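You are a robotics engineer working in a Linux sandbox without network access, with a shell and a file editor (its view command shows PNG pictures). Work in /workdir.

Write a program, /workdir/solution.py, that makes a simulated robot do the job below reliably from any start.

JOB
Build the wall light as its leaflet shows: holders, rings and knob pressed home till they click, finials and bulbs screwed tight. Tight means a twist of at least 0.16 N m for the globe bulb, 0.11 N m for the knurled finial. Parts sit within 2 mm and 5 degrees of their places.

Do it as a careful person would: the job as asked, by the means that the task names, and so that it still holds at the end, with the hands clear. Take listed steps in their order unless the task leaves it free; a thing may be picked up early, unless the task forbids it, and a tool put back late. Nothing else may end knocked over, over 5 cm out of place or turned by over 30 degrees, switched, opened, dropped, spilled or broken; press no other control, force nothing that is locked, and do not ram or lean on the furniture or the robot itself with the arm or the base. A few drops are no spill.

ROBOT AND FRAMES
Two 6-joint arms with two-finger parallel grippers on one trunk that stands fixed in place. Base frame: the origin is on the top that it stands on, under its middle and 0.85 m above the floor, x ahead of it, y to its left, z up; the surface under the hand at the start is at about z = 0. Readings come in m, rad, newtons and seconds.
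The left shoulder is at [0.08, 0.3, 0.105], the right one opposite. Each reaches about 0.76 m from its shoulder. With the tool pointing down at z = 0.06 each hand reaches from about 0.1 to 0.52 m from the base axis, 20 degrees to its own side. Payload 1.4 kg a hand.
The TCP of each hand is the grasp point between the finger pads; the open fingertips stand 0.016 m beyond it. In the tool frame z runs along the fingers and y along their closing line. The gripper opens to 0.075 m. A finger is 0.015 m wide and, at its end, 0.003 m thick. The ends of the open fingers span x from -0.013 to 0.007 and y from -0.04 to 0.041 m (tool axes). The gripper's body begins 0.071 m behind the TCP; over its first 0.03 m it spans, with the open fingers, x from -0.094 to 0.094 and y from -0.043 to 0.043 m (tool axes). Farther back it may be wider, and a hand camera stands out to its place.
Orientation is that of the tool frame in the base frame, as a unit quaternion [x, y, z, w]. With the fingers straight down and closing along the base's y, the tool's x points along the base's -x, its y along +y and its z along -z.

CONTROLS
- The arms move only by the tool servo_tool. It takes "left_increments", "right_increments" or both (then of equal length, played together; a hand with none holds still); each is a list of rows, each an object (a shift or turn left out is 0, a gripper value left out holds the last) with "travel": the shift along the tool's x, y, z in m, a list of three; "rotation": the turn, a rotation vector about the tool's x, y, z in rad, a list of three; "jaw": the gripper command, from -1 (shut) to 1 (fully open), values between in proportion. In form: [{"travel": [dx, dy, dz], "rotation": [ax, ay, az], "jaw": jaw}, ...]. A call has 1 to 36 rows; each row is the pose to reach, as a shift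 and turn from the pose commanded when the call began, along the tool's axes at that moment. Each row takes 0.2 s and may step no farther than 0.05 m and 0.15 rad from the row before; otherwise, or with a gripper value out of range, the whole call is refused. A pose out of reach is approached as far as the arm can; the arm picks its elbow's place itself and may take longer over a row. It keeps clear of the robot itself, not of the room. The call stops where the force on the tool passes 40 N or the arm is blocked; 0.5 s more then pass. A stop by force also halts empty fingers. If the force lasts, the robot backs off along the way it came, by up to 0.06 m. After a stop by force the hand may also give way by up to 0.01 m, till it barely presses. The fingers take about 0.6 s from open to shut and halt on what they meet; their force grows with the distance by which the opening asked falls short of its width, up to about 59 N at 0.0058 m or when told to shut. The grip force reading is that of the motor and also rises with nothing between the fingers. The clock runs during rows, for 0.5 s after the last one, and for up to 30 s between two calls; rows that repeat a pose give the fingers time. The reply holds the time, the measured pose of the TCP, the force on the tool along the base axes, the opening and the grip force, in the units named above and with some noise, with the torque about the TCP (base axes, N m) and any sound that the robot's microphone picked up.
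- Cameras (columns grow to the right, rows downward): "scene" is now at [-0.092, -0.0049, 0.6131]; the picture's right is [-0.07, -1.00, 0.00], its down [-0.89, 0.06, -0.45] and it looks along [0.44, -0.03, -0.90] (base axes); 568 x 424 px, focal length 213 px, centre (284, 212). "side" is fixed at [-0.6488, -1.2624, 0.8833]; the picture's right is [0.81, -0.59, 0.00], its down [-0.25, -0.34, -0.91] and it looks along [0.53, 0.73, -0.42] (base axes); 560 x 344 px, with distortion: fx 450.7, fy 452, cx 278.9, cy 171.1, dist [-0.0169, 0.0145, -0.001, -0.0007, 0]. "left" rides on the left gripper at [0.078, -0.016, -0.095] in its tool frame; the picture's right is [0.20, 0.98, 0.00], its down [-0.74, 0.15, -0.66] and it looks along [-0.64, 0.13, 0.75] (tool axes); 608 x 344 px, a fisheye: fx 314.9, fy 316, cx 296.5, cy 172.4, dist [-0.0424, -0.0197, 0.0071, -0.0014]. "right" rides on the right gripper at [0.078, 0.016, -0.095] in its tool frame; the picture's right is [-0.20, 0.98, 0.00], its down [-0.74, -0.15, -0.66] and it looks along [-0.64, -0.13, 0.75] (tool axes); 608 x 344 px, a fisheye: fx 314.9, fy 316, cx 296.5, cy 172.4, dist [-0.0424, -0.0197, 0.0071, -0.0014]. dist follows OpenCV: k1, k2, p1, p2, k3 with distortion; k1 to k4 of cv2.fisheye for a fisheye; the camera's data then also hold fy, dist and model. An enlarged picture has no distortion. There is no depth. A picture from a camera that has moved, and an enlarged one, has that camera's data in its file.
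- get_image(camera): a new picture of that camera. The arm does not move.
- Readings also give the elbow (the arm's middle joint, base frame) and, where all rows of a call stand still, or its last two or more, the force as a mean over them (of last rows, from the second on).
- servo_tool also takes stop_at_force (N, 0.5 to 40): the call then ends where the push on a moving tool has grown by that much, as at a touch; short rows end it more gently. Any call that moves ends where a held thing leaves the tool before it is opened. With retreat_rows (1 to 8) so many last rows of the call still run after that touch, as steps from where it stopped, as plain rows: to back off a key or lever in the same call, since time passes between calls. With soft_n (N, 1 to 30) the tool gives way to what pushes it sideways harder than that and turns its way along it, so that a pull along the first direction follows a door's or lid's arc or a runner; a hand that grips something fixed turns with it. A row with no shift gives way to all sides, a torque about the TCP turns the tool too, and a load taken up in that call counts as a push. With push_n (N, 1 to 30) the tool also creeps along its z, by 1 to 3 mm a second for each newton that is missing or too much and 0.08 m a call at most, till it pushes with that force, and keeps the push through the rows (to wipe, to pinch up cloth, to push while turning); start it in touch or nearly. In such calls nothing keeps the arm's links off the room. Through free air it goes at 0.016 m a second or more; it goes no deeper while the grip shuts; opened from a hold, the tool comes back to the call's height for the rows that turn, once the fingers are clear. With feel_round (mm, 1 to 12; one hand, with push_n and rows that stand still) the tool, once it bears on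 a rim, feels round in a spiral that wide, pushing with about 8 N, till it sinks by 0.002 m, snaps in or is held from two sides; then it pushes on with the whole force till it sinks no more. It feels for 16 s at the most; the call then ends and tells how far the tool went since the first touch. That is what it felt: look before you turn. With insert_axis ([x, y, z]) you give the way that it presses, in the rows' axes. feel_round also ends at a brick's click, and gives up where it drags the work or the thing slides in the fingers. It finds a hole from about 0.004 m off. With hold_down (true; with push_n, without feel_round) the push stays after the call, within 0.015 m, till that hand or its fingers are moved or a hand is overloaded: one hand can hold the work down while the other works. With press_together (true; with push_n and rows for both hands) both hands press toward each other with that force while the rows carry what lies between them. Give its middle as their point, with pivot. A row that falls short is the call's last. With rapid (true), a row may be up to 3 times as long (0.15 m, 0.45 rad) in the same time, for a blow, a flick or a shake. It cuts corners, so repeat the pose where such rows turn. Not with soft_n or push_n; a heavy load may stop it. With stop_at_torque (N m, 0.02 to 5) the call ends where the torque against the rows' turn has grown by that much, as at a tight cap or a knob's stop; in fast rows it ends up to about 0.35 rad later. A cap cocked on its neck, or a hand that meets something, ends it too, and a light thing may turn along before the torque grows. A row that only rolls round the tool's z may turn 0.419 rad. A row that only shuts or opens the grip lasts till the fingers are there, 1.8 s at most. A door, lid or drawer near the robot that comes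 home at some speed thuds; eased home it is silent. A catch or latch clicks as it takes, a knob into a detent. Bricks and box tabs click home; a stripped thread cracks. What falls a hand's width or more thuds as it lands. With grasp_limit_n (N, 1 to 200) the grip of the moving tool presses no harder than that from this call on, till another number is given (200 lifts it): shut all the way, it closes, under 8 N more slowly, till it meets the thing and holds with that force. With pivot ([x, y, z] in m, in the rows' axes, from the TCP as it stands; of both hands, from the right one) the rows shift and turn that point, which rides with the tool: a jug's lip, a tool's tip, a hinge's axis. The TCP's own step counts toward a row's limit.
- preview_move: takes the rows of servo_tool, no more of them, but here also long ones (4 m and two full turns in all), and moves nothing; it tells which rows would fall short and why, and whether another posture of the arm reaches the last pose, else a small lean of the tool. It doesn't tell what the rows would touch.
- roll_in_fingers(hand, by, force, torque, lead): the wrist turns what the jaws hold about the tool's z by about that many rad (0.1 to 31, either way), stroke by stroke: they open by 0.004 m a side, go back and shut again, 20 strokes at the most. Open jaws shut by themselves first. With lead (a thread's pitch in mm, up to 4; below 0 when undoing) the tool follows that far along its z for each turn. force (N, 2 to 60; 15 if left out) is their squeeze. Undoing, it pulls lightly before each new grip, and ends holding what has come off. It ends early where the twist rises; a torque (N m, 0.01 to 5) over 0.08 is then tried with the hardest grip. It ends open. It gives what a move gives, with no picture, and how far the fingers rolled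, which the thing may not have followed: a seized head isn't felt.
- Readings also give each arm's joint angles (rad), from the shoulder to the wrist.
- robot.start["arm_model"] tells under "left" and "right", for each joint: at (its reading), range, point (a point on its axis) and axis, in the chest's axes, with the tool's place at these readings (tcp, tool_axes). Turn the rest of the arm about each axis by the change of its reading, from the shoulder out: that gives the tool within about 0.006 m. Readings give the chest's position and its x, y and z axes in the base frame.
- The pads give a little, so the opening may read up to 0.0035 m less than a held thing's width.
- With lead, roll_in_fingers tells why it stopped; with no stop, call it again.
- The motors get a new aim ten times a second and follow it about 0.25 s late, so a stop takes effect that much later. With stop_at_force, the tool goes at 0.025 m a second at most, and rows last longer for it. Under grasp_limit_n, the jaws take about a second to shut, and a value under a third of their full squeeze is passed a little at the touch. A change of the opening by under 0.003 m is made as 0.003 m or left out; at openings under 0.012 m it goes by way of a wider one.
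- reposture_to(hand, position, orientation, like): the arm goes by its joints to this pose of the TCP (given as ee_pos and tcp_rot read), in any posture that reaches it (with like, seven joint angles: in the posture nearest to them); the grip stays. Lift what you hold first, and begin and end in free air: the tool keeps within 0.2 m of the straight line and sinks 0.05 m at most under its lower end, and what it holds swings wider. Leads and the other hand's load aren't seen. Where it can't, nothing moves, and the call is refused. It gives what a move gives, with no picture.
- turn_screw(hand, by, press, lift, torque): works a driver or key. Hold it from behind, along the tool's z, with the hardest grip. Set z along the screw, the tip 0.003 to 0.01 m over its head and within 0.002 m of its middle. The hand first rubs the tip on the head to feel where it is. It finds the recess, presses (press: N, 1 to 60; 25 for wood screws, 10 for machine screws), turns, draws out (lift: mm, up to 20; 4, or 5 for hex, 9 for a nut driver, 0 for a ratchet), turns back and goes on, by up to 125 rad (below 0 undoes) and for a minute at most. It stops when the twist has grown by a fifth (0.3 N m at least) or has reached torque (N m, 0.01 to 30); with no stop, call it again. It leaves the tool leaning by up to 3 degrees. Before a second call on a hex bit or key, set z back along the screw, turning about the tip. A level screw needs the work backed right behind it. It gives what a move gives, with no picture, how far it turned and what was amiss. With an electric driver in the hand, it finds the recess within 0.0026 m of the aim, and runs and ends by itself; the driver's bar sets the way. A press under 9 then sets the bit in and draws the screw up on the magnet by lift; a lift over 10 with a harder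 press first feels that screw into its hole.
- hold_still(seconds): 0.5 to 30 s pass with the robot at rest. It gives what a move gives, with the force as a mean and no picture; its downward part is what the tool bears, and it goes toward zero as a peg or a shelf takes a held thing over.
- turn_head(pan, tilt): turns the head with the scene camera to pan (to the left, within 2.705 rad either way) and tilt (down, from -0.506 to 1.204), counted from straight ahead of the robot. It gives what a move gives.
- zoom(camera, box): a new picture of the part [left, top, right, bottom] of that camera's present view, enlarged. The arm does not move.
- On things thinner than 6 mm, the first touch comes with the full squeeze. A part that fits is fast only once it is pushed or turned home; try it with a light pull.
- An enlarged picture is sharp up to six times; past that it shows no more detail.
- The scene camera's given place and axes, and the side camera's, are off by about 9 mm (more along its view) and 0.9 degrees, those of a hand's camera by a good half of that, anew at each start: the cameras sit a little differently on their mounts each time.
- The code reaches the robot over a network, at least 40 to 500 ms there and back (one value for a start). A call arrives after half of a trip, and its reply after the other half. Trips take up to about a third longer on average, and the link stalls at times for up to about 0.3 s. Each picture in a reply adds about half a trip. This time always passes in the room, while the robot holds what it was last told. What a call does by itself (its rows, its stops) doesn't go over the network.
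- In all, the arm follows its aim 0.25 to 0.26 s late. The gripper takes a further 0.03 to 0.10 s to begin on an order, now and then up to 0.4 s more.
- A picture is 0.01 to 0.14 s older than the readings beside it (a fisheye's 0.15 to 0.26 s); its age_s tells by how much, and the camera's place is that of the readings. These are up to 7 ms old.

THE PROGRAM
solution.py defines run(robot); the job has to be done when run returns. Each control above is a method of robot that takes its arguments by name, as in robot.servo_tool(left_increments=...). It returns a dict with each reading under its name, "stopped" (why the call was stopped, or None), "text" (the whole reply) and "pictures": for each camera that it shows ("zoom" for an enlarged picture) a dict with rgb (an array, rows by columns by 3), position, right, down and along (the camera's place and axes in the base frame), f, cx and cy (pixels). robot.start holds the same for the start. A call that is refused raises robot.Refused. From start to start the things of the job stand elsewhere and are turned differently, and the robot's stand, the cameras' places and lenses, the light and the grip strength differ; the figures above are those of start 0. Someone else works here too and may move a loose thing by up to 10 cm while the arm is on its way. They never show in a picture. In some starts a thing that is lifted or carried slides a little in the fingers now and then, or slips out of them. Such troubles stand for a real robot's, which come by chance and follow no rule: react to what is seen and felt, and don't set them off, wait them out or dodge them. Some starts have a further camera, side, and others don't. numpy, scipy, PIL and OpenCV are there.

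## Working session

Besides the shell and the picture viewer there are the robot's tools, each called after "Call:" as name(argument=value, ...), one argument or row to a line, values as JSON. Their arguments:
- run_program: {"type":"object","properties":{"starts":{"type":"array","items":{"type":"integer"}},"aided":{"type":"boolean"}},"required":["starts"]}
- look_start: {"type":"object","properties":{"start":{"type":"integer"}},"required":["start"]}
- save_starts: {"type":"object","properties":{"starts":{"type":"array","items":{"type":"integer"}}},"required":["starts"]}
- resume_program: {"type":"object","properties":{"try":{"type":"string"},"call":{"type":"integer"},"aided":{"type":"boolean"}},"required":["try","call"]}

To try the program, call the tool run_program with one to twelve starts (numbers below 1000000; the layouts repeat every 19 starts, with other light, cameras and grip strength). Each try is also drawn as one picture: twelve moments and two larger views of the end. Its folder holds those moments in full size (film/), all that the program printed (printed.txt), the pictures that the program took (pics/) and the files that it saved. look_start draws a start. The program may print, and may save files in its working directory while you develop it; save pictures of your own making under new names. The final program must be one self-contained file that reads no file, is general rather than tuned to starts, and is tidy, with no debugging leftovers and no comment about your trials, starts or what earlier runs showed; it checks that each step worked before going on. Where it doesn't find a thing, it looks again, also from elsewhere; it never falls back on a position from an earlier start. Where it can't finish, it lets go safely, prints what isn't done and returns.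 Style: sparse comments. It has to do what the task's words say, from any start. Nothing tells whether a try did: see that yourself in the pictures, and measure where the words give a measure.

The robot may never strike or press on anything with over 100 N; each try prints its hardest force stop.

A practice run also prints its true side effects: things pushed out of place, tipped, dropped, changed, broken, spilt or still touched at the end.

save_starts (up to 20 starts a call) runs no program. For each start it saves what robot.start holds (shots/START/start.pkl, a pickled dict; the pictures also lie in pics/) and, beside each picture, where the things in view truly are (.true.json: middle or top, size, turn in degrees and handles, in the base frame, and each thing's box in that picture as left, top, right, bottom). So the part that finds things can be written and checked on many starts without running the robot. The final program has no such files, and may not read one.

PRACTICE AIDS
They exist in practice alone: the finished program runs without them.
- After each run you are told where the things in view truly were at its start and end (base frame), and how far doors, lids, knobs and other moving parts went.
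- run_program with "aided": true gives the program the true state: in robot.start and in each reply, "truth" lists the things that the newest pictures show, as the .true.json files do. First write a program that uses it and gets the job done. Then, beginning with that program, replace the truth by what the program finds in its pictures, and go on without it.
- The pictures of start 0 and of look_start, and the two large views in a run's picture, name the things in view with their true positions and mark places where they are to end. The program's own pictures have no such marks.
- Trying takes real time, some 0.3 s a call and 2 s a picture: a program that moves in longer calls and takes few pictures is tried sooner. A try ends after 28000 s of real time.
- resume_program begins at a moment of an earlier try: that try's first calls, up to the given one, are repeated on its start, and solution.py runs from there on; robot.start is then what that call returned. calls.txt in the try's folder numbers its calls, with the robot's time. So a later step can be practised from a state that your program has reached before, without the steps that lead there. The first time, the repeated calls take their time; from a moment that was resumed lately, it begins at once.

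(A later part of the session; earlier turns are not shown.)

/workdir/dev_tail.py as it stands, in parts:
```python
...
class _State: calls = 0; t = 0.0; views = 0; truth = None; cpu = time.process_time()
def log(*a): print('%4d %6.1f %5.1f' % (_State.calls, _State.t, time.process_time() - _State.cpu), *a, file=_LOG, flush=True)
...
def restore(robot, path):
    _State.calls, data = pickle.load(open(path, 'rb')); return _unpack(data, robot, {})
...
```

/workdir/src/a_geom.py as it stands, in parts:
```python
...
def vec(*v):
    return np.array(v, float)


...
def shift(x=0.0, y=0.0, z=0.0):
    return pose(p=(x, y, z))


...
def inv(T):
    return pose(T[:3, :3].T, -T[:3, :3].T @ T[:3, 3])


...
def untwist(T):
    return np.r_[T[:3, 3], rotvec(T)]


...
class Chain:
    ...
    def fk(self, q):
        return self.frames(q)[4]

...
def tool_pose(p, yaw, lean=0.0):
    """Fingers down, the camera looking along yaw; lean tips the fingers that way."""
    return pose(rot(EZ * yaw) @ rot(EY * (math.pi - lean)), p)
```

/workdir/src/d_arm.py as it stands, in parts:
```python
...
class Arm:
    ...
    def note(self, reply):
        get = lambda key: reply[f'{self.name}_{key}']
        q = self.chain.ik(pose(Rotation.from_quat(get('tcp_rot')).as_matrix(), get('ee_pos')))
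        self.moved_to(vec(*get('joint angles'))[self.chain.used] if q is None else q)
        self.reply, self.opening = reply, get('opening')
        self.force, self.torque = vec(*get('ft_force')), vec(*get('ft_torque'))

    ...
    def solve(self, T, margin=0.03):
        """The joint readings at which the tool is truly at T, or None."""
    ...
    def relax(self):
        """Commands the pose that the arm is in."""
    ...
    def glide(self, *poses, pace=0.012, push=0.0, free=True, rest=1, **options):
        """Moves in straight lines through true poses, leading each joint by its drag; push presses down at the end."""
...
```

```bash
cd /workdir && cat src/e_space.py src/f_bench.py src/g_survey.py
```

```text
# --------------------------------------------------------------- clearance

def solid(T, half, round_xy=0.0, round_all=0.0, weight=1.0):
    """A rounded box; the gap to it counts weight times, so that floors may be neared."""
    return np.r_[T[:3, :3].ravel(), T[:3, 3], half, round_xy, round_all, weight]


def slab(T, low, high, weight=1.0):
    return solid(T @ pose(p=(vec(*low) + high) / 2), (vec(*high) - low) / 2, weight=weight)


def drum(T, r, low, high, weight=1.0):
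    return solid(T @ shift(z=(low + high) / 2), (0, 0, (high - low) / 2), r, weight=weight)


def rod(a, b, r):
    return solid(along_axis(b - a + 1e-9, (a + b) / 2), (0, 0, norm(b - a) / 2), 0, r)


def finger_points():
    points = []
    for z in (15.5, 12, 8, 3, -4, -13, -22, -33, -46, -60):
        back = np.interp(z, (-60, -45, 15.5), (-94, -62, -10))
        thick = np.interp(z, (-60, -41, -13, 13), (27, 19.5, 7.8, 3.2))
        for x in np.linspace(back, 6.5, 4 + int((6.5 - back) / 20)):
            points += [(x, 0, z), (x, thick, z)]
    return mm(*points)


FINGER = finger_points()
HAND = mm(*[(x, y, -86, 15) for x in (-80, -56, -32, -8) for y in (-29, 0, 29)],
          *[(-44, 0, z, 36) for z in (-122, -150, -178)], *[(x, 0, -122 + 0.1 * x, 15) for x in (5, 25, 45, 65)],
          (88, -14, -112, 19), (88, 14, -112, 19))


class Space:
    """Solids to keep clear of."""
    FAR = 0.04

    def __init__(self, solids):
        s = np.array(solids, np.float32)
        self.turn, self.centre, self.half = s[:, :9].reshape(-1, 3, 3), s[:, 9:12], s[:, 12:15]
        self.round_xy, self.round_all, self.weight = s[:, 15:].T
        size = self.half + self.round_all[:, None] + np.outer(self.round_xy, (1, 1, 0))
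        size = (abs(self.turn) @ size[..., None])[..., 0] + self.FAR
        self.low, self.high = self.centre - size, self.centre + size

    def gap(self, balls):
        """The least gap to any of these balls (x, y, z, radius), up to FAR."""
        p, r = balls[:, :3].astype(np.float32), balls[:, 3:].astype(np.float32)
        near = np.flatnonzero(((p + r).max(0) > self.low).all(1) & ((p - r).min(0) < self.high).all(1))
        if not len(near):
            return self.FAR
        d = abs((p - self.centre[near, None]) @ self.turn[near]) - self.half[near, None]
        x, y, z = d[..., 0], d[..., 1], d[..., 2]
        flat = np.hypot(np.maximum(x, 0), np.maximum(y, 0)) + np.minimum(np.maximum(x, y), 0) - self.round_xy[near, None]
        d = np.hypot(np.maximum(flat, 0), np.maximum(z, 0)) + np.minimum(np.maximum(flat, z), 0) - r.T
        return min(self.FAR, float(((d.min(1) - self.round_all[near]) * self.weight[near]).min()))

    def hand_gap(self, arm, q, opening, load=None):
        """The gap round the arm at q, with load's balls (in the tool's frame) in its fingers."""
        shoulder, elbow, wrist, centre, T = arm.chain.frames(q + arm.x[:6])
        T, links = arm.mount @ T, apply(arm.mount, [shoulder, elbow, wrist, centre])
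        tips = FINGER + (0, opening / 2, 0)
        tips = np.c_[np.r_[tips, tips * (1, -1, 1)], np.zeros(2 * len(tips))]
        balls = np.r_[HAND, tips] if load is None else np.r_[HAND, tips, load]
        balls[:, :3] = apply(T, balls[:, :3])
        upper = links[1] - links[0]
        d = balls[:, :3] - links[0]
        d -= np.outer(np.clip(d @ upper / (upper @ upper), 0, 1), upper)
        own = (np.linalg.norm(d, axis=1) - balls[:, 3]).min() - 0.04
        fore = [np.r_[links[2] + s * (links[1] - links[2]), 0.04] for s in (0, 0.3, 0.6)]
        return min(own, self.gap(balls[len(HAND):]), self.gap(np.r_[balls[:len(HAND)], fore]))


def arm_solids(arm):
    shoulder, elbow, wrist, centre, T = arm.chain.frames(arm.q + arm.x[:6])
    p, T = apply(arm.mount, [shoulder, elbow, wrist, centre]), arm.mount @ T
    return [rod(a, b, 0.045) for a, b in zip(p, p[1:])] + [
        slab(T, mm(-94, -62, -170), mm(8, 62, -45)), slab(T, mm(-62, -58, -45), mm(8, 58, 16)),
        slab(T, mm(0, -35, -135), mm(107, 35, -93))]


def tucked(waist):
    return vec(waist, -0.1, 1.55, 1.3, math.pi / 2, 0)


def route(arm, space, goal, opening, load=None, margin=0.02):
    """Joint waypoints from where the arm is to goal, or None."""
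    start, levers = arm.q, vec(0.4, 0.45, 0.35, 0.24, 0.2, 0.12)
    length = lambda a, b: norm((a - b) * levers)
    ends = [(q, min(margin, space.hand_gap(arm, q, opening, load)) - 0.001) for q in (start, goal)]
    known = {}

    def clear(a, b):
        key = a.tobytes(), b.tobytes()
        if key not in known:
            steps = np.linspace(0, 1, 2 + int(length(a, b) / 0.008))
            known[key] = all(
                space.hand_gap(arm, q, opening, load) >= min(margin, *(g + 0.2 * length(q, e) for e, g in ends))
                for q in (a + s * (b - a) for s in np.r_[steps[::7], steps]))
        return known[key]

    def exits(q):
        T = arm.pose_at(q)
        lifts = [arm.solve(S) for h in (0.03, 0.07) for S in (shift(z=h) @ T, T @ shift(z=-h))]
        raised = [q - vec(0, a, b, 0, 0, 0) for a, b in ((0.12, 0), (0.28, 0), (0, 0.2), (0.15, 0.3))]
        return [q] + [v for v in lifts + raised + [tucked(q[0])] if arm.chain.margin(v) > 0.02]

    rng = np.random.default_rng(0)
    outs, ins = exits(start), exits(goal)
    middles = [tucked((start[0] + goal[0]) / 2) + rng.normal(size=6) * (0.3, 0.3, 0.3, 0.3, 0.4, 0.7) for _ in range(8)]
    paths = [[start, a, b, goal] for a in outs for b in ins]
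    detours = [[start, a, m, b, goal] for m in middles if arm.chain.margin(m) > 0.05 for a in outs for b in ins]
    for group in (paths, detours):
        for path in sorted(group, key=lambda p: sum(length(a, b) + 0.01 * (a is not b) for a, b in zip(p, p[1:]))):
            if all(a is b or clear(a, b) for a, b in zip(path, path[1:])):
                return [b for a, b in zip(path, path[1:]) if a is not b]
    return None


# ------------------------------------------------------------------- bench

def levelled(T, z=0.0):
    return shift(T[0, 3], T[1, 3], z) @ spin(math.atan2(T[1, 0], T[0, 0]))


def within(T, half, xy):
    return (abs((np.asarray(xy) - T[:2, 3]) @ T[:2, :2]) < half).all(-1)


class Thing:
    def __init__(self, kind, T, score, sharpness):
        self.kind, self.T, self.score, self.sharpness, self.fitted = kind, T, score, sharpness, False

    @property
    def centre(self):
        return self.kind.centre(self.T)

    @property
    def upright(self):
        return self.T[2, 2] > 0.9

    def solids(self):
        if self.kind is PLATE:
            return [slab(self.T, mm(-120, -28, 0), mm(120, 28, 16), 2)]
        if self.kind is BULB:
            return [drum(self.T, 0.01, 0, 0.03), solid(self.T @ shift(z=0.05), (0, 0, 0), 0, 0.024)]
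        return [drum(self.T, *d) for d in self.kind.drums]


class Bench:
    """What is known of the bench: the board, the trays and the parts, in the frame that the board anchors."""

    def __init__(self, robot, arms):
        self.robot, self.arms = robot, arms
        self.lens = robot.start['pictures']['scene']
        self.fix, self.wood, self.cov = np.eye(4), WOOD, np.zeros((6, 6))
        self.board, self.trays, self.things, self.surveyed = None, [], [], False

    def look(self, point=None, radius=0.0):
        """A picture from the head, enlarged round point."""
        if point is None:
            view = View(self.robot.get_image(camera='scene')['pictures']['scene'])
        else:
            d = apply(inv(self.fix @ camera_pose(self.lens)), point)
            centre = np.clip(self.lens['f'] * d[:2] / d[2] + (self.lens['cx'], self.lens['cy']), 30, (538, 394))
            size = np.minimum(self.lens['f'] * radius / d[2] * vec(1.34, 1), np.minimum(centre, vec(568, 424) - centre))
            box = [int(round(v)) for v in np.r_[centre - size, centre + size]]
            view = View(self.robot.zoom(camera='scene', box=box)['pictures']['zoom'])
        view.T, view.cov, view.wood = self.fix @ view.told, self.cov, self.wood
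        self.mask(view)
        return view

    def mask(self, view, own=None):
        """Blocks out the robot."""
        view.block([0 * EZ], 0.066)
        for arm in self.arms:
            shoulder, elbow, wrist, centre, T = arm.chain.frames(arm.q + arm.x[:6])
            links, T = apply(arm.mount, [arm.chain.base - 0.08 * EZ, shoulder, elbow, wrist, centre]), arm.mount @ T
            for k, radius in enumerate((0.045, 0.038, 0.05, 0.045)[:2 if arm is own else 4]):
                view.block(links[k:k + 2], radius + 0.004)
            if arm is not own:
                view.block(apply(T, np.r_[HAND[:, :3], mm((0, 45, 10), (0, -45, 10))]), 0.028)

    def find_board(self):
        """Finds the board from the head, and corrects that camera's pose by it."""
        wide = self.look()
        colour = wide.wood_colour()
        self.wood = wide.wood = self.wood if colour is None else colour
        seen, fits = [], []
        for T in board_guesses(wide):
            if all(norm(T[:3, 3] - p) > 0.06 for p in seen):
                seen.append(T[:3, 3])
                view = self.look(T[:3, 3], 0.17)
                spread = np.diag((0.012, 0.012, 0.008, 0.02, 0.02, 0.06))
                fits += filter(None, [find(view, BOARD, G, spread, tries=8000) for G in (T, T @ shift(y=0.026) @ spin(math.pi))])
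                if any(f.quality > 0.6 for f in fits):
                    break
        fit = max(fits, key=lambda f: f.quality, default=None)
        if not fit or fit.quality < 0.45:
            return False
        doubt = adjoint(fit.view.T) * vec(0.005, 0.005, 0.008, 0.008, 0.008, 0.008)
        prior, A = doubt @ doubt.T, adjoint(inv(fit.T))[2:5]
        noise = 4 * np.linalg.inv(fit.info + np.eye(6))[2:5, 2:5] + np.diag(vec(1, 4, 2) ** 2) * 1e-6
        gain = prior @ A.T @ np.linalg.inv(A @ prior @ A.T + noise)
        step = twist(-gain @ untwist(inv(levelled(fit.T)) @ fit.T)[2:5])
        self.fix, self.board = step @ self.fix, levelled(step @ fit.T)
        doubt = adjoint(self.board) * vec(0.001, 0.001, 0.0015, 0.004, 0.004, 0.002)
        self.cov = doubt @ doubt.T
        wide.T = self.fix @ wide.told
        self.find_trays(wide)
        return True

    def find_trays(self, wide):
        self.trays = []
        for side, (half, posts) in zip((1, -1), TRAYS):
            T = tray_guess(wide, half, lambda xy: side * (xy[..., 1] - self.board[1, 3]) > 0.1)
            fit = find(self.look(T[:3, 3], 0.16), tray_shape(half), T, np.diag((0.008, 0.008, 1e-4, 1e-4, 1e-4, 0.04)))
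            self.trays.append((levelled(fit.T) if fit and fit.quality > 0.25 else T, half, posts))
        self.back = max(T[0, 3] + half[0] for T, half, _ in self.trays)
        self.ends = self.trays[1][0][1, 3] - self.trays[1][1][1], self.trays[0][0][1, 3] + self.trays[0][1][1]

    def floor(self, xy):
        return TRAY_FLOOR if any(within(T, half, xy) for T, half, _ in self.trays) else 0.0

    def open_ground(self, xy):
        """Where loose parts may lie."""
        x, y = xy[..., 0], xy[..., 1]
        return ((x > -0.01) & (x < self.back + 0.02) & (y > self.ends[0] - np.where(x < 0.18, 0.06, 0.005))
                & (y < self.ends[1] + np.where(x < 0.25, 0.06, 0.02)) & ~within(self.board, (0.135, 0.05), xy))

    def loose(self, kind=None):
        return [t for t in self.things if not t.fitted and kind in (None, t.kind)]

    def missing(self):
        return [k for k in (PLATE, *ROUND_KINDS) if sum(t.kind is k and t.score > 0.55 for t in self.things) < k.count]

    def take_in(self, view, kinds, near=None, reach=0.0):
        """Adds the parts that a view shows; of two that claim one place, the better or closer seen stays."""
        allowed = lambda xy: self.open_ground(xy) & (near is None or np.linalg.norm(xy - near[:2], axis=-1) < reach)
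        found = []
        if PLATE in kinds:
            fits = [rest_fit(view, PLATE, shift(z=self.floor(T[:2, 3])) @ T, 0.008, tries=2000)
                    for T in plate_guesses(view, allowed)]
            found += sorted((f for f in fits if f and f.score > 0.45), key=lambda f: -f.score)[:1]
        for kind in (k for k in ROUND_KINDS if k in kinds):
            taken = [(t.kind, t.T) for t in self.things if t.fitted or (t.kind not in kinds and t.score > 0.55)]
            taken += [(f.kind, f.T) for f in found if f.score > 0.65 or f.kind is PLATE]
            found += spot(view, kind, self.floor, allowed, taken)
        for fit in sorted(found, key=lambda f: f.score):
            new = Thing(fit.kind, fit.T, fit.score, view.f / norm(fit.C[:3, 3]))
            rivals = [t for t in self.loose() if self.clash(t, new)]
            if all(new.score + 0.15 * math.log(new.sharpness / t.sharpness) > t.score for t in rivals):
                self.things = [t for t in self.things if t not in rivals] + [new]
        for kind in kinds:
            ranked = sorted((t for t in self.things if t.kind is kind), key=lambda t: -t.score - t.fitted)
            self.things = [t for t in self.things if t not in ranked[kind.count + 1:]]
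        return found

    @staticmethod
    def clash(a, b):
        if PLATE in (a.kind, b.kind):
            plate, other = (a, b) if a.kind is PLATE else (b, a)
            return bool(within(plate.T, (0.12, 0.028), other.centre[:2]))
        return norm((a.centre - b.centre)[:2]) < (1.3 if a.kind is b.kind is BULB else 0.8) * (
            a.kind.radius + b.kind.radius) / (1 + (a.kind is b.kind is BULB) / 2)

    def space(self, arm, without=(), others=True):
        """What this arm has to keep clear of. Appliances stand behind the trays, and other things beside them."""
        world = np.eye(4)
        solids = [slab(world, (-1, -1, -0.1), (1, 1, 0.0 if self.surveyed else 0.085), 4 if self.surveyed else 1),
                  rod(0 * EZ, vec(*self.lens['position']), 0.06), slab(world, (0.64, -1, 0), (1, 1, 0.8))]
        for other in self.arms:
            solids.append(drum(pose(p=other.mount[:3, :3] @ other.chain.base + other.mount[:3, 3]), 0.05, -0.11, 0.04))
            if other is not arm:
                solids += arm_solids(other)
        if self.board is None:
            return Space(solids + [slab(world, (0.45, -1, 0), (1, 1, 0.2))])
        low, high = self.ends
        solids += [slab(world, (self.back + 0.025, -1, 0), (1, 1, 0.045)),
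                   slab(world, (self.back + 0.025, -1, 0), (1, self.trays[0][0][1, 3] - 0.17, 0.1)),
                   slab(world, (self.back + 0.06, -1, 0), (1, 1, 0.1)),
                   slab(world, (self.back + 0.01, -1, 0), (1, low + 0.03, 0.25)),
                   slab(world, (self.back + 0.01, high + 0.03, 0), (1, 1, 0.25)),
                   slab(world, (0.2, -1, 0), (1, low - 0.004, 0.025)), slab(world, (0.2, high + 0.03, 0), (1, 1, 0.03)),
                   slab(world, (-1, high + 0.09, 0), (1, 1, 0.04)),
                   slab(self.board, mm(-135, -50, 0), mm(135, 50, 16), 2),
                   slab(self.board, mm(-116, -11, 0), mm(116, 37, 37), 2),
                   drum(self.board @ shift(*SHAFT), 0.003, 0, 0.03)]
        solids += [drum(self.board @ shift(*at), 0.003, 0, STUD_TOP) for at in STUDS]
        for T, (a, b), posts in self.trays:
            solids.append(slab(T, (-a, -b, 0), (a, b, TRAY_FLOOR), 4))
            solids += [slab(T @ spin(k * math.pi / 2), (w - 0.004, -d, 0), (w + 0.001, d, 0.009), 3)
                       for k, (w, d) in enumerate(((a, b), (b, a)) * 2)]
            solids += [drum(T @ shift(x, y), r, 0, TRAY_FLOOR + h, 2) for x, y, r, h in posts]
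        return Space(solids + [s for t in self.things if t not in without for s in t.solids()])


# ------------------------------------------------------------------ survey

class Surveyor:
    """Gets the arms about, learns their errors and finds the parts."""

    def __init__(self, robot):
        self.robot = robot
        self.arms = [Arm(robot, name) for name in ('left', 'right')]
        self.bench = Bench(robot, self.arms)
        self.rng = np.random.default_rng(0)

    def travel(self, arm, goal, margin=0.02, gap=None, rest=1):
        """Takes the arm round what is in its way; False where no way is found."""
        load = None if arm.held is None else arm.load()
        space = self.bench.space(arm, [arm.held])
        for least in (margin, margin / 2):
            path = route(arm, space, goal, max(arm.opening, gap or 0), load, least)
            if path:
                return not arm.follow(path, rest=rest, gap=gap)
        return False

    def park(self, arm):
        goal = tucked(-1.6 if arm.name == 'left' else -1.3)
        if abs(arm.q - goal).max() > 0.1 and not self.travel(arm, goal, 0.03):
            raise Trouble(f'the {arm.name} arm finds no way to its rest')

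    def make_room(self, arm):
        for other in self.arms:
            if other is not arm:
                self.park(other)

    def vantages(self, arm, point, distance):
        """Postures from which the hand's camera sees point over the fingers, the steepest and nearest first."""
        found = []
        for lean in np.arange(-20, 41, 10) * RAD:
            for yaw in np.arange(24) * math.pi / 12:
                for far in (distance, 1.3 * distance):
                    T = tool_pose(point, yaw, lean) @ pose(p=-arm.eye[:3, 3] - far * vec(-0.37, 0, 0.93))
                    q = arm.solve(T, 0.06)
                    if q is not None:
                        found.append((abs(lean + 0.15) + 2 * far / distance + 0.25 * abs(q - arm.q).max(), q))
        space = self.bench.space(arm, [arm.held])
        load = None if arm.held is None else arm.load()
        return (q for _, q in sorted(found, key=lambda f: f[0]) if space.hand_gap(arm, q, 0.075, load) > 0.02)

    def view_from_hand(self, arm, point, radius):
        view = arm.look(point, radius)
        self.bench.mask(view, arm)
        return view

    def calibrate(self, arm, sights=11):
        """Looks at the board from the postures that tell most about the arm's errors."""
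        bench, rng = self.bench, self.rng
        self.make_room(arm)
        space, centre = bench.space(arm), apply(bench.board, mm(0, 5, 20))
        postures = []
        for _ in range(20000):
            steep, bearing = rng.uniform(0.1, 0.95), rng.uniform(0, 2 * math.pi)
            sight = heading(bearing) * math.sin(steep) - EZ * math.cos(steep)
            aim = unit((rng.uniform(-0.45, -0.25), rng.uniform(-0.3, 0.3), 1))
            R = rot(sight * rng.uniform(0, 2 * math.pi)) @ between(aim, sight)
            q = arm.solve(pose(R, centre - sight * rng.uniform(0.24, 0.4) - R @ arm.eye[:3, 3]), 0.08)
            if q is not None and space.hand_gap(arm, q, 0.075) > 0.035:
                postures.append((q, adjoint(inv(bench.board)) @ arm.sensitivity(q)[1] / vec(6, 6, 8, 40, 25, 20)[:, None] * 1e4))
                if len(postures) == 200:
                    break
        good, colours = 0, []
        for _ in range(2 * sights):
            if good == sights or not postures:
                break
            worth = [np.linalg.slogdet(np.eye(6) + A @ arm.cov @ A.T)[1] - 0.25 * abs(q - arm.q).max() for q, A in postures]
            if not self.travel(arm, postures.pop(int(np.argmax(worth)))[0], 0.03, gap=0.075, rest=2):
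                continue
            view = self.view_from_hand(arm, centre, 0.15)
            fit = find(view, BOARD, bench.board, 1e-4 * np.eye(6), tries=12000 if good < 3 else 2000)
            log('sight', arm.name, fit and round(fit.quality, 2), fit and untwist(inv(bench.board) @ fit.T) * 1e3)
            if fit and fit.quality > 0.45:
                arm.learn(fit, bench.board)
                colours.append(view.wood_colour())
                good += 1
                if good in (3, 6, 9):
                    self.view_fingers(arm, (0.075, 0.04, 0.015)[good // 3 - 1])
        colours = [c for c in colours if c is not None]
        arm.wood = np.median(colours, 0) if colours else bench.wood
        log('model', arm.name, arm.x * 1e3, arm.wood)
        if good < 5:
            raise Trouble(f'the {arm.name} hand cannot see the board')

    def view_fingers(self, arm, gap):
        if abs(gap - arm.opening) > 0.003:
            arm.play([arm.command] * 4, gap)
        view = arm.look(apply(arm.tool, mm(0, 0, -5)), 0.03 + gap / 2)
        view.blocked[:], view.cov = 0, np.zeros((6, 6))
        fit = find(view, finger_shape(arm.opening), view.T @ inv(arm.eye), np.linalg.cholesky(arm.cov[18:, 18:]) * 1.5)
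        log('fingers', fit and round(fit.quality, 2), fit and untwist(arm.eye @ fit.C) * 1e3)
        if fit and fit.quality > 0.5:
            arm.learn(fit)

    def patches(self):
        """Points that together cover the ground where parts may lie."""
        low, high = self.bench.ends
        return [vec(x, y, 0) for x in (0.33, 0.11) for y in np.linspace(high - 0.11, low + 0.11, 4)]

    def survey(self):
        bench = self.bench
        for arm in self.arms:
            self.park(arm)
        if not any(bench.find_board() for _ in range(3)):
            raise Trouble('the backboard is not to be seen')
        log('board', bench.board[:3, 3], bench.fix, [T[:2] for T, _, _ in bench.trays])
        for arm in self.arms[::-1]:
            self.calibrate(arm)
        self.park(self.arms[0])
        for point in self.patches():
            bench.take_in(bench.look(point, 0.125), (PLATE, *ROUND_KINDS) if point[0] > 0.2 else ROUND_KINDS)
        self.search(self.arms[0])
        bench.surveyed = True

    def search(self, arm):
        """Looks with the hand where the head cannot see, till every part is found."""
        low, high = self.bench.ends
        for x, y in ((0.12, high - 0.07), (0.14, high - 0.22), (0.3, high - 0.08), (0.3, high - 0.2)):
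            point = vec(x, y, 0.01)
            if any(self.travel(arm, q, gap=0.075, rest=2) for q in itertools.islice(self.vantages(arm, point, 0.26), 3)):
                self.bench.take_in(self.view_from_hand(arm, point, 0.13), (PLATE, *ROUND_KINDS) if x > 0.2 else ROUND_KINDS)
```

```bash
cd /workdir && cat dev_tail.py mk.py dv.py vw.py; ls ex runs; cat ex/phys2.py
```

```text
# ---- development harness (not part of the final program)
import pickle, time, os, traceback, sys
np.set_printoptions(precision=2, suppress=True, linewidth=220)
_LOG = open('log.txt', 'w')
class _State: calls = 0; t = 0.0; views = 0; truth = None; cpu = time.process_time()
def log(*a): print('%4d %6.1f %5.1f' % (_State.calls, _State.t, time.process_time() - _State.cpu), *a, file=_LOG, flush=True)
class _Robot:
    def __init__(s, robot): s._r = robot; s.start = robot.start; s.Refused = robot.Refused
    def __getattr__(s, name):
        f = getattr(s._r, name)
        def call(**k):
            _State.calls += 1
            r = f(**k)
            _State.t = r.get('time_s', _State.t); _State.last = r
            if r.get('truth'): _State.truth = r['truth']
            extra = {a: b for a, b in r.items() if ('sound' in a or 'hear' in a) and b}
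            if r.get('stopped') or extra: log('   *', name, r.get('stopped'), extra)
            return r
        return call
def _record(cls):
    plain = cls.look
    def look(self, *a, **k):
        v = plain(self, *a, **k); v.cam = getattr(self, 'name', 'scene'); v.n = _State.views; v.call = _State.calls
        v.truth = _State.last.get('truth'); v.opening = getattr(self, 'opening', None); v.eye = getattr(self, 'eye', None)
        _State.views += 1; _flush(); _PENDING.append(v)
        return v
    cls.look = look
_PENDING = []
def _flush():
    while _PENDING:
        v = _PENDING.pop(); d = {k: x for k, x in vars(v).items() if k != 'layers'}
        d['rgb'] = cv2.imencode('.png', v.rgb)[1]; d['blocked'] = cv2.imencode('.png', v.blocked)[1]
        pickle.dump(d, open('view%03d.pkl' % v.n, 'wb'))
_record(Arm); _record(Bench)
_KINDS = {k.name: k for k in (PLATE, *ROUND_KINDS)}
_CLASSES = {c.__name__: c for c in list(globals().values()) if isinstance(c, type) and c.__module__ == Arm.__module__}
def _pack(o, memo):
    if id(o) in memo: return memo[id(o)]
    if isinstance(o, Kind): return ('#kind', o.name)
    if isinstance(o, _Robot): return ('#robot',)
    if isinstance(o, (View, Fit)): return None
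    if type(o).__name__ in _CLASSES:
        d = memo[id(o)] = {'#class': type(o).__name__}
        d.update({k: _pack(v, memo) for k, v in vars(o).items()}); return d
    if isinstance(o, (list, tuple)): return type(o)(_pack(v, memo) for v in o)
    if isinstance(o, dict): return {k: _pack(v, memo) for k, v in o.items() if k not in ('rgb', 'truth')}
    return o
def _unpack(o, robot, memo):
    if id(o) in memo: return memo[id(o)]
    if isinstance(o, tuple) and o and isinstance(o[0], str) and o[0][0] == '#': return robot if o[0] == '#robot' else _KINDS[o[1]]
    if isinstance(o, dict) and '#class' in o:
        name = o['#class']; cls = _CLASSES.get('Job', _CLASSES[name]) if name in ('Surveyor', 'Handler', 'Job') else _CLASSES[name]
        x = memo[id(o)] = object.__new__(cls)
        vars(x).update({k: _unpack(v, robot, memo) for k, v in o.items() if k != '#class'}); return x
    if isinstance(o, (list, tuple)): return type(o)(_unpack(v, robot, memo) for v in o)
    if isinstance(o, dict): return {k: _unpack(v, robot, memo) for k, v in o.items()}
    return o
def checkpoint(job, name):
    _flush(); pickle.dump((_State.calls, _pack(job, {})), open('ck_%s.pkl' % name, 'wb')); log('== checkpoint', name, 'call', _State.calls)
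def restore(robot, path):
    _State.calls, data = pickle.load(open(path, 'rb')); return _unpack(data, robot, {})
def show_things(bench):
    for t in sorted(bench.things, key=lambda t: t.kind.name):
        log('   ', t.kind.name, (t.centre * 1e3).round(1), 'axis', t.T[:3, 2].round(2), 'score %.2f sharp %.0f' % (t.score, t.sharpness), 'fitted' * t.fitted)
def run(robot):
    cv2.setNumThreads(1)
    robot = _Robot(robot)
    try:
        develop(robot)
    except Exception:
        log(traceback.format_exc()); print(traceback.format_exc()[-600:])
    finally:
        _flush(); log('end')
# python3 mk.py experiment.py : builds solution.py = sources + dev harness + experiment
import glob,sys
s=''.join(open(f).read() for f in sorted(glob.glob('/workdir/src/[a-z]_*.py')))
s=s.replace('import copy\n',"import os\nos.environ['OMP_NUM_THREADS']=os.environ['OPENBLAS_NUM_THREADS']='1'\nimport copy\n",1)
s+=open('/workdir/dev_tail.py').read()+open(sys.argv[1]).read()
compile(s,'solution.py','exec'); open('/workdir/solution.py','w').write(s)
# offline helpers
import glob,pickle,sys,os,time
for _f in sorted(glob.glob('/workdir/src/[a-z]_*.py')): exec(open(_f).read())
from PIL import Image
np.set_printoptions(precision=4,suppress=True,linewidth=200)
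def recs(d,tag=None):
    out=[pickle.load(open(f,'rb')) for f in sorted(glob.glob(d+'/rec*.pkl'))]
    return [p for p in out if tag is None or p['tag']==tag]
def draw(view,shape,C,k=2,img=None,col=(0,255,255)):
    im=cv2.resize(view.rgb,None,fx=k,fy=k,interpolation=cv2.INTER_CUBIC) if img is None else img
    for u in Trace(view,shape,C).uv: cv2.circle(im,tuple(np.round(((u+.5)*k-.5)*8).astype(int)),7,col,-1,cv2.LINE_AA,3)
    return im
def tile(ims,out,cols=2):
    h=max(i.shape[0] for i in ims);w=max(i.shape[1] for i in ims)
    M=np.zeros((h*((len(ims)+cols-1)//cols),w*cols,3),np.uint8)
    for k,i in enumerate(ims): M[k//cols*h:k//cols*h+i.shape[0],k%cols*w:k%cols*w+i.shape[1]]=i
    Image.fromarray(M).save(out)
def gn(view,shape,C,sched=(10,6,4,3,2,2),prior=None):
    for reach in sched:
        tr=Trace(view,shape,C); o,g=tr.search(reach); J=tr.slopes(C); w0=np.clip(g/0.1,0,1)*(g>0.03); d=np.zeros(6)
        for it in range(4):
            w=w0/(1+((o-J@d)/(reach*0.35))**2)
            d=np.linalg.solve(J.T@(J*w[:,None])+np.diag([1e3]*3+[30]*3),J.T@(w*o))
        C=C@twist(d)
    return C,np.mean((np.abs(o-J@d)<1)&(g>0.03))
import json
def truth_of(s):
    th={}
    for f in glob.glob(f'/workdir/shots/{s%19}/pics/*.true.json'):
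        for t in json.load(open(f))['things']: th[(t['name'],tuple(t['centre']))]=t
    return list(th.values())
def log(*a): pass
def vload(d,n):
    x=pickle.load(open(f'{d}/view{n:03d}.pkl','rb')); v=object.__new__(View); vars(v).update(x); v.layers={}
    v.rgb=cv2.imdecode(x['rgb'],-1); v.blocked=cv2.imdecode(x['blocked'],-1); return v
def vall(d): return [vload(d,int(f[-7:-4])) for f in sorted(glob.glob(d+'/view*.pkl'))]
def shown(v,k=1.0):
    im=v.rgb.copy(); im[v.blocked>0]=im[v.blocked>0]*.6+np.array((100,0,0))
    cv2.putText(im,'%d %s c%d'%(v.n,v.cam,v.call),(4,20),0,.7,(255,255,0),2)
    return cv2.resize(im,None,fx=k,fy=k,interpolation=cv2.INTER_AREA)
def rundir(a):
    a=str(a); return a if '/' in a else sorted(glob.glob(f'/workdir/runs/{int(a.split(":")[0]):03d}_*'+(f'start{a.split(":")[1]}' if ':' in a else '')))[0]
# python3 vw.py run[:start] cols scale n1 n2 a-b ... -> tmp/a.png
exec(open('/workdir/dv.py').read())
d=rundir(sys.argv[1]); ns=[]
for a in sys.argv[4:]:
    ns+=list(range(int(a.split('-')[0]),int(a.split('-')[1])+1)) if '-' in a else [int(a)]
tile([shown(vload(d,n),float(sys.argv[3])) for n in ns if os.path.exists(f'{d}/view{n:03d}.pkl')],'/workdir/tmp/a.png',int(sys.argv[2]))
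ex:
phys.py
phys2.py
survey.py

runs:
002_start0
003_start0
004_start0
005_start0
006_start0
006_start19
006_start2
007_start0
008_start0
008_start12
008_start15
008_start17
008_start2
008_start5
008_start9
009_start9
010_start0
010_start1
010_start13
010_start9
011_start11
012_start11
def develop(robot):
    job = restore(robot, '/workdir/runs/011_start11/ck_survey.pkl')
    arm = job.arms[0]; bench = job.bench
    for a in job.arms: a.bias = np.zeros(6); a.hold = None; a.heard = ''
    err = lambda T: np.r_[arm.tool[:3, 3] - T[:3, 3], rot_of(T, arm.tool)] * 1e3
    B = bench.board; yaw = math.atan2(B[1, 0], B[0, 0])
    def touch(name, p, z, yaw, lean=0.0, force=0):
        at = lambda h: tool_pose(vec(*p[:2], h), yaw, lean)
        ok = job.travel(arm, arm.solve(at(z + 0.06)), gap=0.0); log(name, 'arrive', ok, err(at(z + 0.06)))
        for k in range(3):
            arm.glide(at(z + 0.06), rest=0); log('   settle', err(at(z + 0.06)), arm.bias * 1e3)
        arm.glide(at(z + 0.024)); log('   down', err(at(z + 0.024)))
        arm.glide(at(z + 0.019), rest=0); log('   down', err(at(z + 0.019)))
        arm.glide(at(z + 0.012), push=2, free=False, pace=0.004, rest=2); log('   touch', err(at(z + 0.012)), 'z=%.2f' % (arm.tool[2, 3] * 1e3), arm.force)
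        T = arm.tool
        if force:
            for f in (10, 20, 30):
                arm.glide(T, push=f, free=False, rest=2); log('   press', f, err(T), arm.force, arm.torque)
            arm.glide(T, free=False)
        arm.glide(at(z + 0.06))
    touch('table a', apply(B, mm(0, -75, 0)), 0, -0.6)
    touch('top', apply(B, mm(-70, -33, 0)), 0.016, yaw - math.pi / 2, force=1)
    touch('rim', apply(B, mm(-60, -9.5, 0)), 0.037, yaw - math.pi / 2)
    touch('table b', apply(B, mm(-70, 75, 0)), 0, yaw - math.pi / 2)
    touch('table c', apply(B, mm(70, 80, 0)), 0, yaw + 0.9, force=1)
    touch('table d', vec(0.38, 0.08, 0), 0, -0.6, 0.35, force=1)
    touch('tray', vec(0.24, 0.42, 0), 0.005, 0.6)
    touch('table e', vec(0.15, 0.66, 0), 0.0, 1.3)
```

```bash
cd /workdir && cat runs/012_start11/log.txt | tail -50; tail -30 runs/012_start11/calls.txt | cut -c1-400; ls runs/012_start11 runs/011_start11 | head -80
```

```text
  98  194.4   0.2    press 30 [-0.28 -0.57 -1.33  2.87  3.07 -0.6 ] [-1.3  1.  25. ] [-0.18 -0.02  0.03]
 101  199.3   0.2 rim arrive True [  1.49  -2.31   3.09  -2.14 -13.75   1.64]
 102  200.0   0.2    settle [ 0.32 -0.22  0.6  -2.25 -1.85  1.38] [ 0.08  2.02 -2.56  1.93  3.04  0.21]
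 103  200.8   0.2    settle [ 0.6   0.05  0.23  0.66 -1.35 -2.53] [ 1.53  1.76 -1.56  1.93  3.65  0.21]
 104  201.5   0.2    settle [-0.12  0.54 -0.34  0.13  3.52 -1.47] [ 3.05  1.76 -1.64  1.93  3.04  0.21]
 105  203.3   0.2    down [-1.19 -0.17  0.27 -0.25  3.    4.55]
 106  204.1   0.2    down [-1.33 -0.2  -0.11  2.81  3.1   2.3 ]
 107  206.1   0.2    touch [ 0.01 -0.25  4.01  2.11  1.23 -0.88] z=53.01 [ 0.8 -1.1  8.4]
 109  209.8   0.2 table b arrive True [-0.32 -1.36  1.72 -0.56 -1.63 10.34]
 110  210.6   0.2    settle [-0.13 -0.36  0.31 -0.   -0.48  1.98] [-0.57  0.46 -0.17 -2.87  4.69  1.07]
 111  211.3   0.2    settle [ 0.18  0.03  0.37 -0.03 -0.55 -0.92] [ 0.02  0.46  0.74 -3.63  4.69  1.07]
 112  212.3   0.2    settle [ 0.59 -0.24 -0.69 -2.55 -1.98  0.11] [-1.61  0.46 -0.43 -0.52  4.69  1.07]
 113  213.4   0.3    down [-0.29  0.36 21.63 -1.2   1.33 -1.46]
 114  214.4   0.3    down [-2.43  2.37 26.77  2.16 16.12 -1.87]
 115  217.2   0.3    touch [-4.77  4.3  35.34  6.5  37.2  -2.35] z=47.34 [0.8 0.1 1.3]
 117  224.1   0.3 table c arrive True [ -6.01  -1.96  33.38 -35.79   0.34   8.1 ]
 118  225.9   0.3    settle [ -4.09  -0.    35.12 -37.38   2.01  -4.61] [ -4.68  30.    30.   -30.    -1.05  -1.23]
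 119  227.8   0.3    settle [ -4.27  -0.4   34.24 -39.15   5.61  -3.7 ] [ -4.68  30.    30.   -30.    -1.73  -3.47]
 120  229.8   0.3    settle [ -4.41  -0.45  34.22 -41.18   4.25  -3.27] [ -4.68  30.    30.   -30.    -1.73  -6.88]
 121  232.6   0.3    down [ -5.92  -0.64  37.44 -31.81   4.14  -1.74]
 122  234.7   0.3    down [ -6.41  -0.91  36.34 -31.75   4.16   1.59]
 123  239.5   0.3    touch [ -8.25  -0.78  34.76 -38.52   3.98  -2.3 ] z=46.76 [ 0.6 -0.2  1.3]
 124  241.8   0.3    press 10 [ -8.43   3.75  25.33 -53.95 -22.1    0.5 ] [1.3 1.  1.1] [-0.07 -0.01 -0.05]
 125  244.6   0.3    press 20 [-16.76   8.45  12.06 -92.87 -49.84   0.99] [ 0.4 -0.8  0.8] [-0.02  0.03 -0.03]
 126  247.6   0.3    press 30 [ -22.3    13.63    3.3  -113.46  -83.09    0.57] [1.  0.3 0.6] [-0.08  0.04 -0.03]
 129  256.2   0.4 table d arrive True [-0.09  3.12 30.02 -1.12 28.11 -1.92]
 130  258.0   0.4    settle [-2.78 -0.06 30.63  1.56 29.31  7.03] [ -3.63  25.41  30.   -30.    -5.69  -1.87]
 131  259.7   0.4    settle [-1.63  1.87 31.    0.45 30.57 -2.97] [ -2.05  25.41  30.   -30.    -5.69  -1.99]
 132  261.5   0.4    settle [-1.37  1.12 33.14  0.27 28.62 -0.96] [ -2.05  25.41  30.   -30.    -4.99  -1.99]
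 133  264.2   0.4    down [-4.05  2.47 31.03  0.79 30.79  0.03]
 134  266.0   0.4    down [-3.91  2.71 31.4   0.52 35.38  0.08]
 135  270.6   0.4    touch [-8.61  5.4  25.16  0.63 47.73  0.95] z=37.16 [0.1 0.  1.1]
 136  273.1   0.4    press 10 [-18.1   12.52   7.26   0.39 123.46  -0.88] [-1.7  0.6 -0.9] [ 0.   -0.04 -0.03]
 137  276.3   0.4    press 20 [-34.39  24.02 -12.8   -1.66 208.97  -1.53] [0.6 1.4 1.1] [-0.02 -0.02 -0.02]
 138  280.5   0.4    press 30 [-47.5   31.27 -25.4    3.76 267.18   0.59] [ 4.2 -2.1  7. ] [0.02 0.04 0.05]
 141  288.1   0.5 tray arrive True [-1.59 -2.64 37.27 -2.41 17.63  4.16]
 142  290.1   0.5    settle [-2.97 -2.91 35.41 -3.31 32.62  2.66] [ -8.37  30.    30.   -30.    -4.99  -9.03]
 143  292.1   0.5    settle [-3.9  -1.34 35.03 -1.61 35.58 -0.87] [ -6.39  30.    30.   -30.    -3.74  -7.64]
 144  294.0   0.5    settle [-3.98 -1.77 35.7  -2.64 36.33  0.79] [ -5.69  30.    30.   -30.    -3.47  -7.64]
 145  296.8   0.5    down [-5.47 -2.7  37.64 -1.52 30.23  0.39]
 146  298.9   0.5    down [-5.8  -3.01 37.11 -2.23 34.14 -0.97]
 147  303.7   0.5    touch [-6.1  -3.14 35.03 -3.25 33.58 -1.63] z=52.03 [-0.7 -0.9  1.6]
 149  308.5   0.5 table e arrive True [-1.39 -2.69 33.95  1.07 17.67  1.29]
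 150  310.4   0.5    settle [-1.09 -3.17 33.12  0.47 22.19  0.57] [ -3.13  25.93  30.   -30.    -2.66  -2.42]
 151  312.4   0.6    settle [-1.27 -3.53 34.1   0.65 24.99  0.2 ] [ -3.13  25.93  30.   -30.    -2.66  -2.42]
 152  314.3   0.6    settle [-1.25 -3.51 34.4   0.66 24.94  0.69] [ -3.13  25.93  30.   -30.    -2.66  -2.42]
 153  317.1   0.6    down [-2.39 -5.96 32.22  0.02 29.75 -2.02]
 154  319.1   0.6    down [-1.98 -5.62 33.59 -0.35 26.86 -0.65]
 155  323.6   0.6    touch [-2.08 -5.99 31.61  0.29 25.1   0.91] z=43.61 [ 0.1 -1.   0.6]
 156  325.8   0.6 end
127 249.7 s servo_tool
128 251.7 s servo_tool
129 256.2 s servo_tool
130 258.0 s servo_tool
131 259.7 s servo_tool
132 261.5 s servo_tool
133 264.2 s servo_tool
134 266.0 s servo_tool
135 270.6 s servo_tool
136 273.1 s servo_tool
137 276.3 s servo_tool
138 280.5 s servo_tool
139 283.4 s servo_tool
140 285.0 s servo_tool
141 288.1 s servo_tool
142 290.1 s servo_tool
143 292.1 s servo_tool
144 294.0 s servo_tool
145 296.8 s servo_tool
146 298.9 s servo_tool
147 303.7 s servo_tool
148 305.9 s servo_tool
149 308.5 s servo_tool
150 310.4 s servo_tool
151 312.4 s servo_tool
152 314.3 s servo_tool
153 317.1 s servo_tool
154 319.1 s servo_tool
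155 323.6 s servo_tool
156 325.8 s servo_tool
runs/011_start11:
calls.txt
ck_survey.pkl
film
film.png
log.txt
phys.pkl
pics
printed.txt
solution.py
view000.pkl
view001.pkl
view002.pkl
view003.pkl
view004.pkl
view005.pkl
view006.pkl
view007.pkl
view008.pkl
view009.pkl
view010.pkl
view011.pkl
view012.pkl
view013.pkl
view014.pkl
view015.pkl
view016.pkl
view017.pkl
view018.pkl
view019.pkl
view020.pkl
view021.pkl
view022.pkl
view023.pkl
view024.pkl
view025.pkl
view026.pkl
view027.pkl
view028.pkl
view029.pkl
view030.pkl
view031.pkl
view032.pkl
view033.pkl
view034.pkl
view035.pkl
view036.pkl
view037.pkl
view038.pkl
view039.pkl
view040.pkl
view041.pkl
view042.pkl
view043.pkl

runs/012_start11:
calls.txt
film
film.png
log.txt
pics
printed.txt
solution.py
```

View /workdir/start0/pics/000_scene.png

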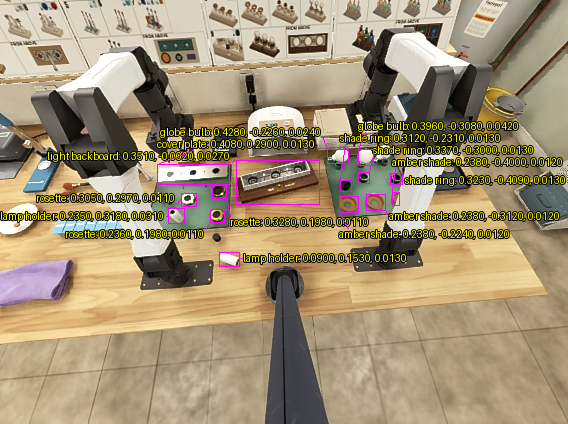

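```bash
cd /workdir && cat > ex/txt.py <<'EOF'
def develop(robot):
    job = restore(robot, '/workdir/runs/011_start11/ck_survey.pkl')
    arm = job.arms[0]; bench = job.bench
    for a in job.arms: a.bias = np.zeros(6); a.hold = None; a.heard = ''; a.note(robot.start)
    arm.relax(); log(_State.last['text']); log(list(_State.last))
    T = arm.tool; log(T, arm.q)
    def preview(poses):
        rows = []
        for P in poses:
            v = untwist(inv(arm.command) @ arm.chain.fk(arm.solve(P, -0.2)))
            rows.append({'travel': v[:3].tolist(), 'rotation': v[3:].tolist()})
        r = robot.preview_move(left_increments=rows)
        log('PREVIEW', {k: v for k, v in r.items() if k != 'pictures'})
    preview([shift(z=-0.004 * k) @ T for k in range(12)])
    arm.glide(shift(z=-0.036) @ T); log(_State.last['text']); log(arm.tool)
    arm.relax()
    arm.glide(shift(z=0.02) @ T); log(_State.last['text']); log(arm.tool)
    for yaw in np.arange(-2.5, 1.1, 0.5):
        P = [tool_pose(vec(*T[:2, 3], z), yaw) for z in (0.08, 0.06, 0.04, 0.03, 0.02)]
        if all(arm.solve(p) is not None for p in P):
            log('yaw', yaw, arm.solve(P[-1])); preview(P)
EOF
python3 mk.py ex/txt.py
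```

```text
(no output)
```

Call:
resume_program(
  try="012_start11",
  call=112,
)

```text
start 11: the program ran to its end; ended at 216 s after 13 calls; force stops 0; side effects: none; picture: runs/013_start11/film.png
truly, at the start (base frame, m): light backboard middle [0.283, 0.189, 0.027], turned 37.0 degrees; rosette middle [0.305, 0.405, 0.011], turned -90.0 degrees; amber shade middle [0.238, -0.024, 0.012], turned -90.0 degrees; rosette middle [0.305, 0.483, 0.011], turned -90.0 degrees; amber shade middle [0.243, -0.125, 0.012], turned -5.0 degrees; rosette middle [0.305, 0.561, 0.011], turned -90.0 degrees; amber shade middle [0.238, -0.2, 0.012], turned -90.0 degrees; cover plate middle [0.408, 0.49, 0.013], turned -90.0 degrees; lamp holder middle [0.106, 0.531, 0.013], turned -166.0 degrees; shade ring middle [0.318, -0.024, 0.013], turned -90.0 degrees; globe bulb middle [0.377, -0.002, 0.028], turned -86.0 degrees; lamp holder middle [0.077, 0.599, 0.013], turned -41.0 degrees; shade ring middle [0.311, -0.118, 0.013], turned 96.0 degrees; globe bulb middle [0.396, -0.108, 0.042], turned -90.0 degrees; lamp holder middle [0.235, 0.518, 0.031], turned -90.0 degrees; shade ring middle [0.318, -0.184, 0.013], turned -90.0 degrees
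truly, at the end (base frame, m): light backboard middle [0.283, 0.189, 0.027], turned 37.0 degrees; rosette middle [0.305, 0.405, 0.011], turned -90.0 degrees; amber shade middle [0.238, -0.024, 0.012], turned -90.0 degrees; rosette middle [0.305, 0.483, 0.011], turned -90.0 degrees; amber shade middle [0.243, -0.125, 0.012], turned -5.0 degrees; rosette middle [0.305, 0.561, 0.011], turned -90.0 degrees; amber shade middle [0.238, -0.2, 0.012], turned -90.0 degrees; cover plate middle [0.408, 0.49, 0.013], turned -90.0 degrees; lamp holder middle [0.106, 0.531, 0.013], turned -166.0 degrees; shade ring middle [0.318, -0.024, 0.013], turned -90.0 degrees; globe bulb middle [0.377, -0.002, 0.028], turned -86.0 degrees; lamp holder middle [0.077, 0.599, 0.013], turned -41.0 degrees; shade ring middle [0.311, -0.118, 0.013], turned 96.0 degrees; globe bulb middle [0.396, -0.108, 0.042], turned -90.0 degrees; lamp holder middle [0.235, 0.518, 0.031], turned -90.0 degrees; shade ring middle [0.318, -0.184, 0.013], turned -90.0 degrees
```

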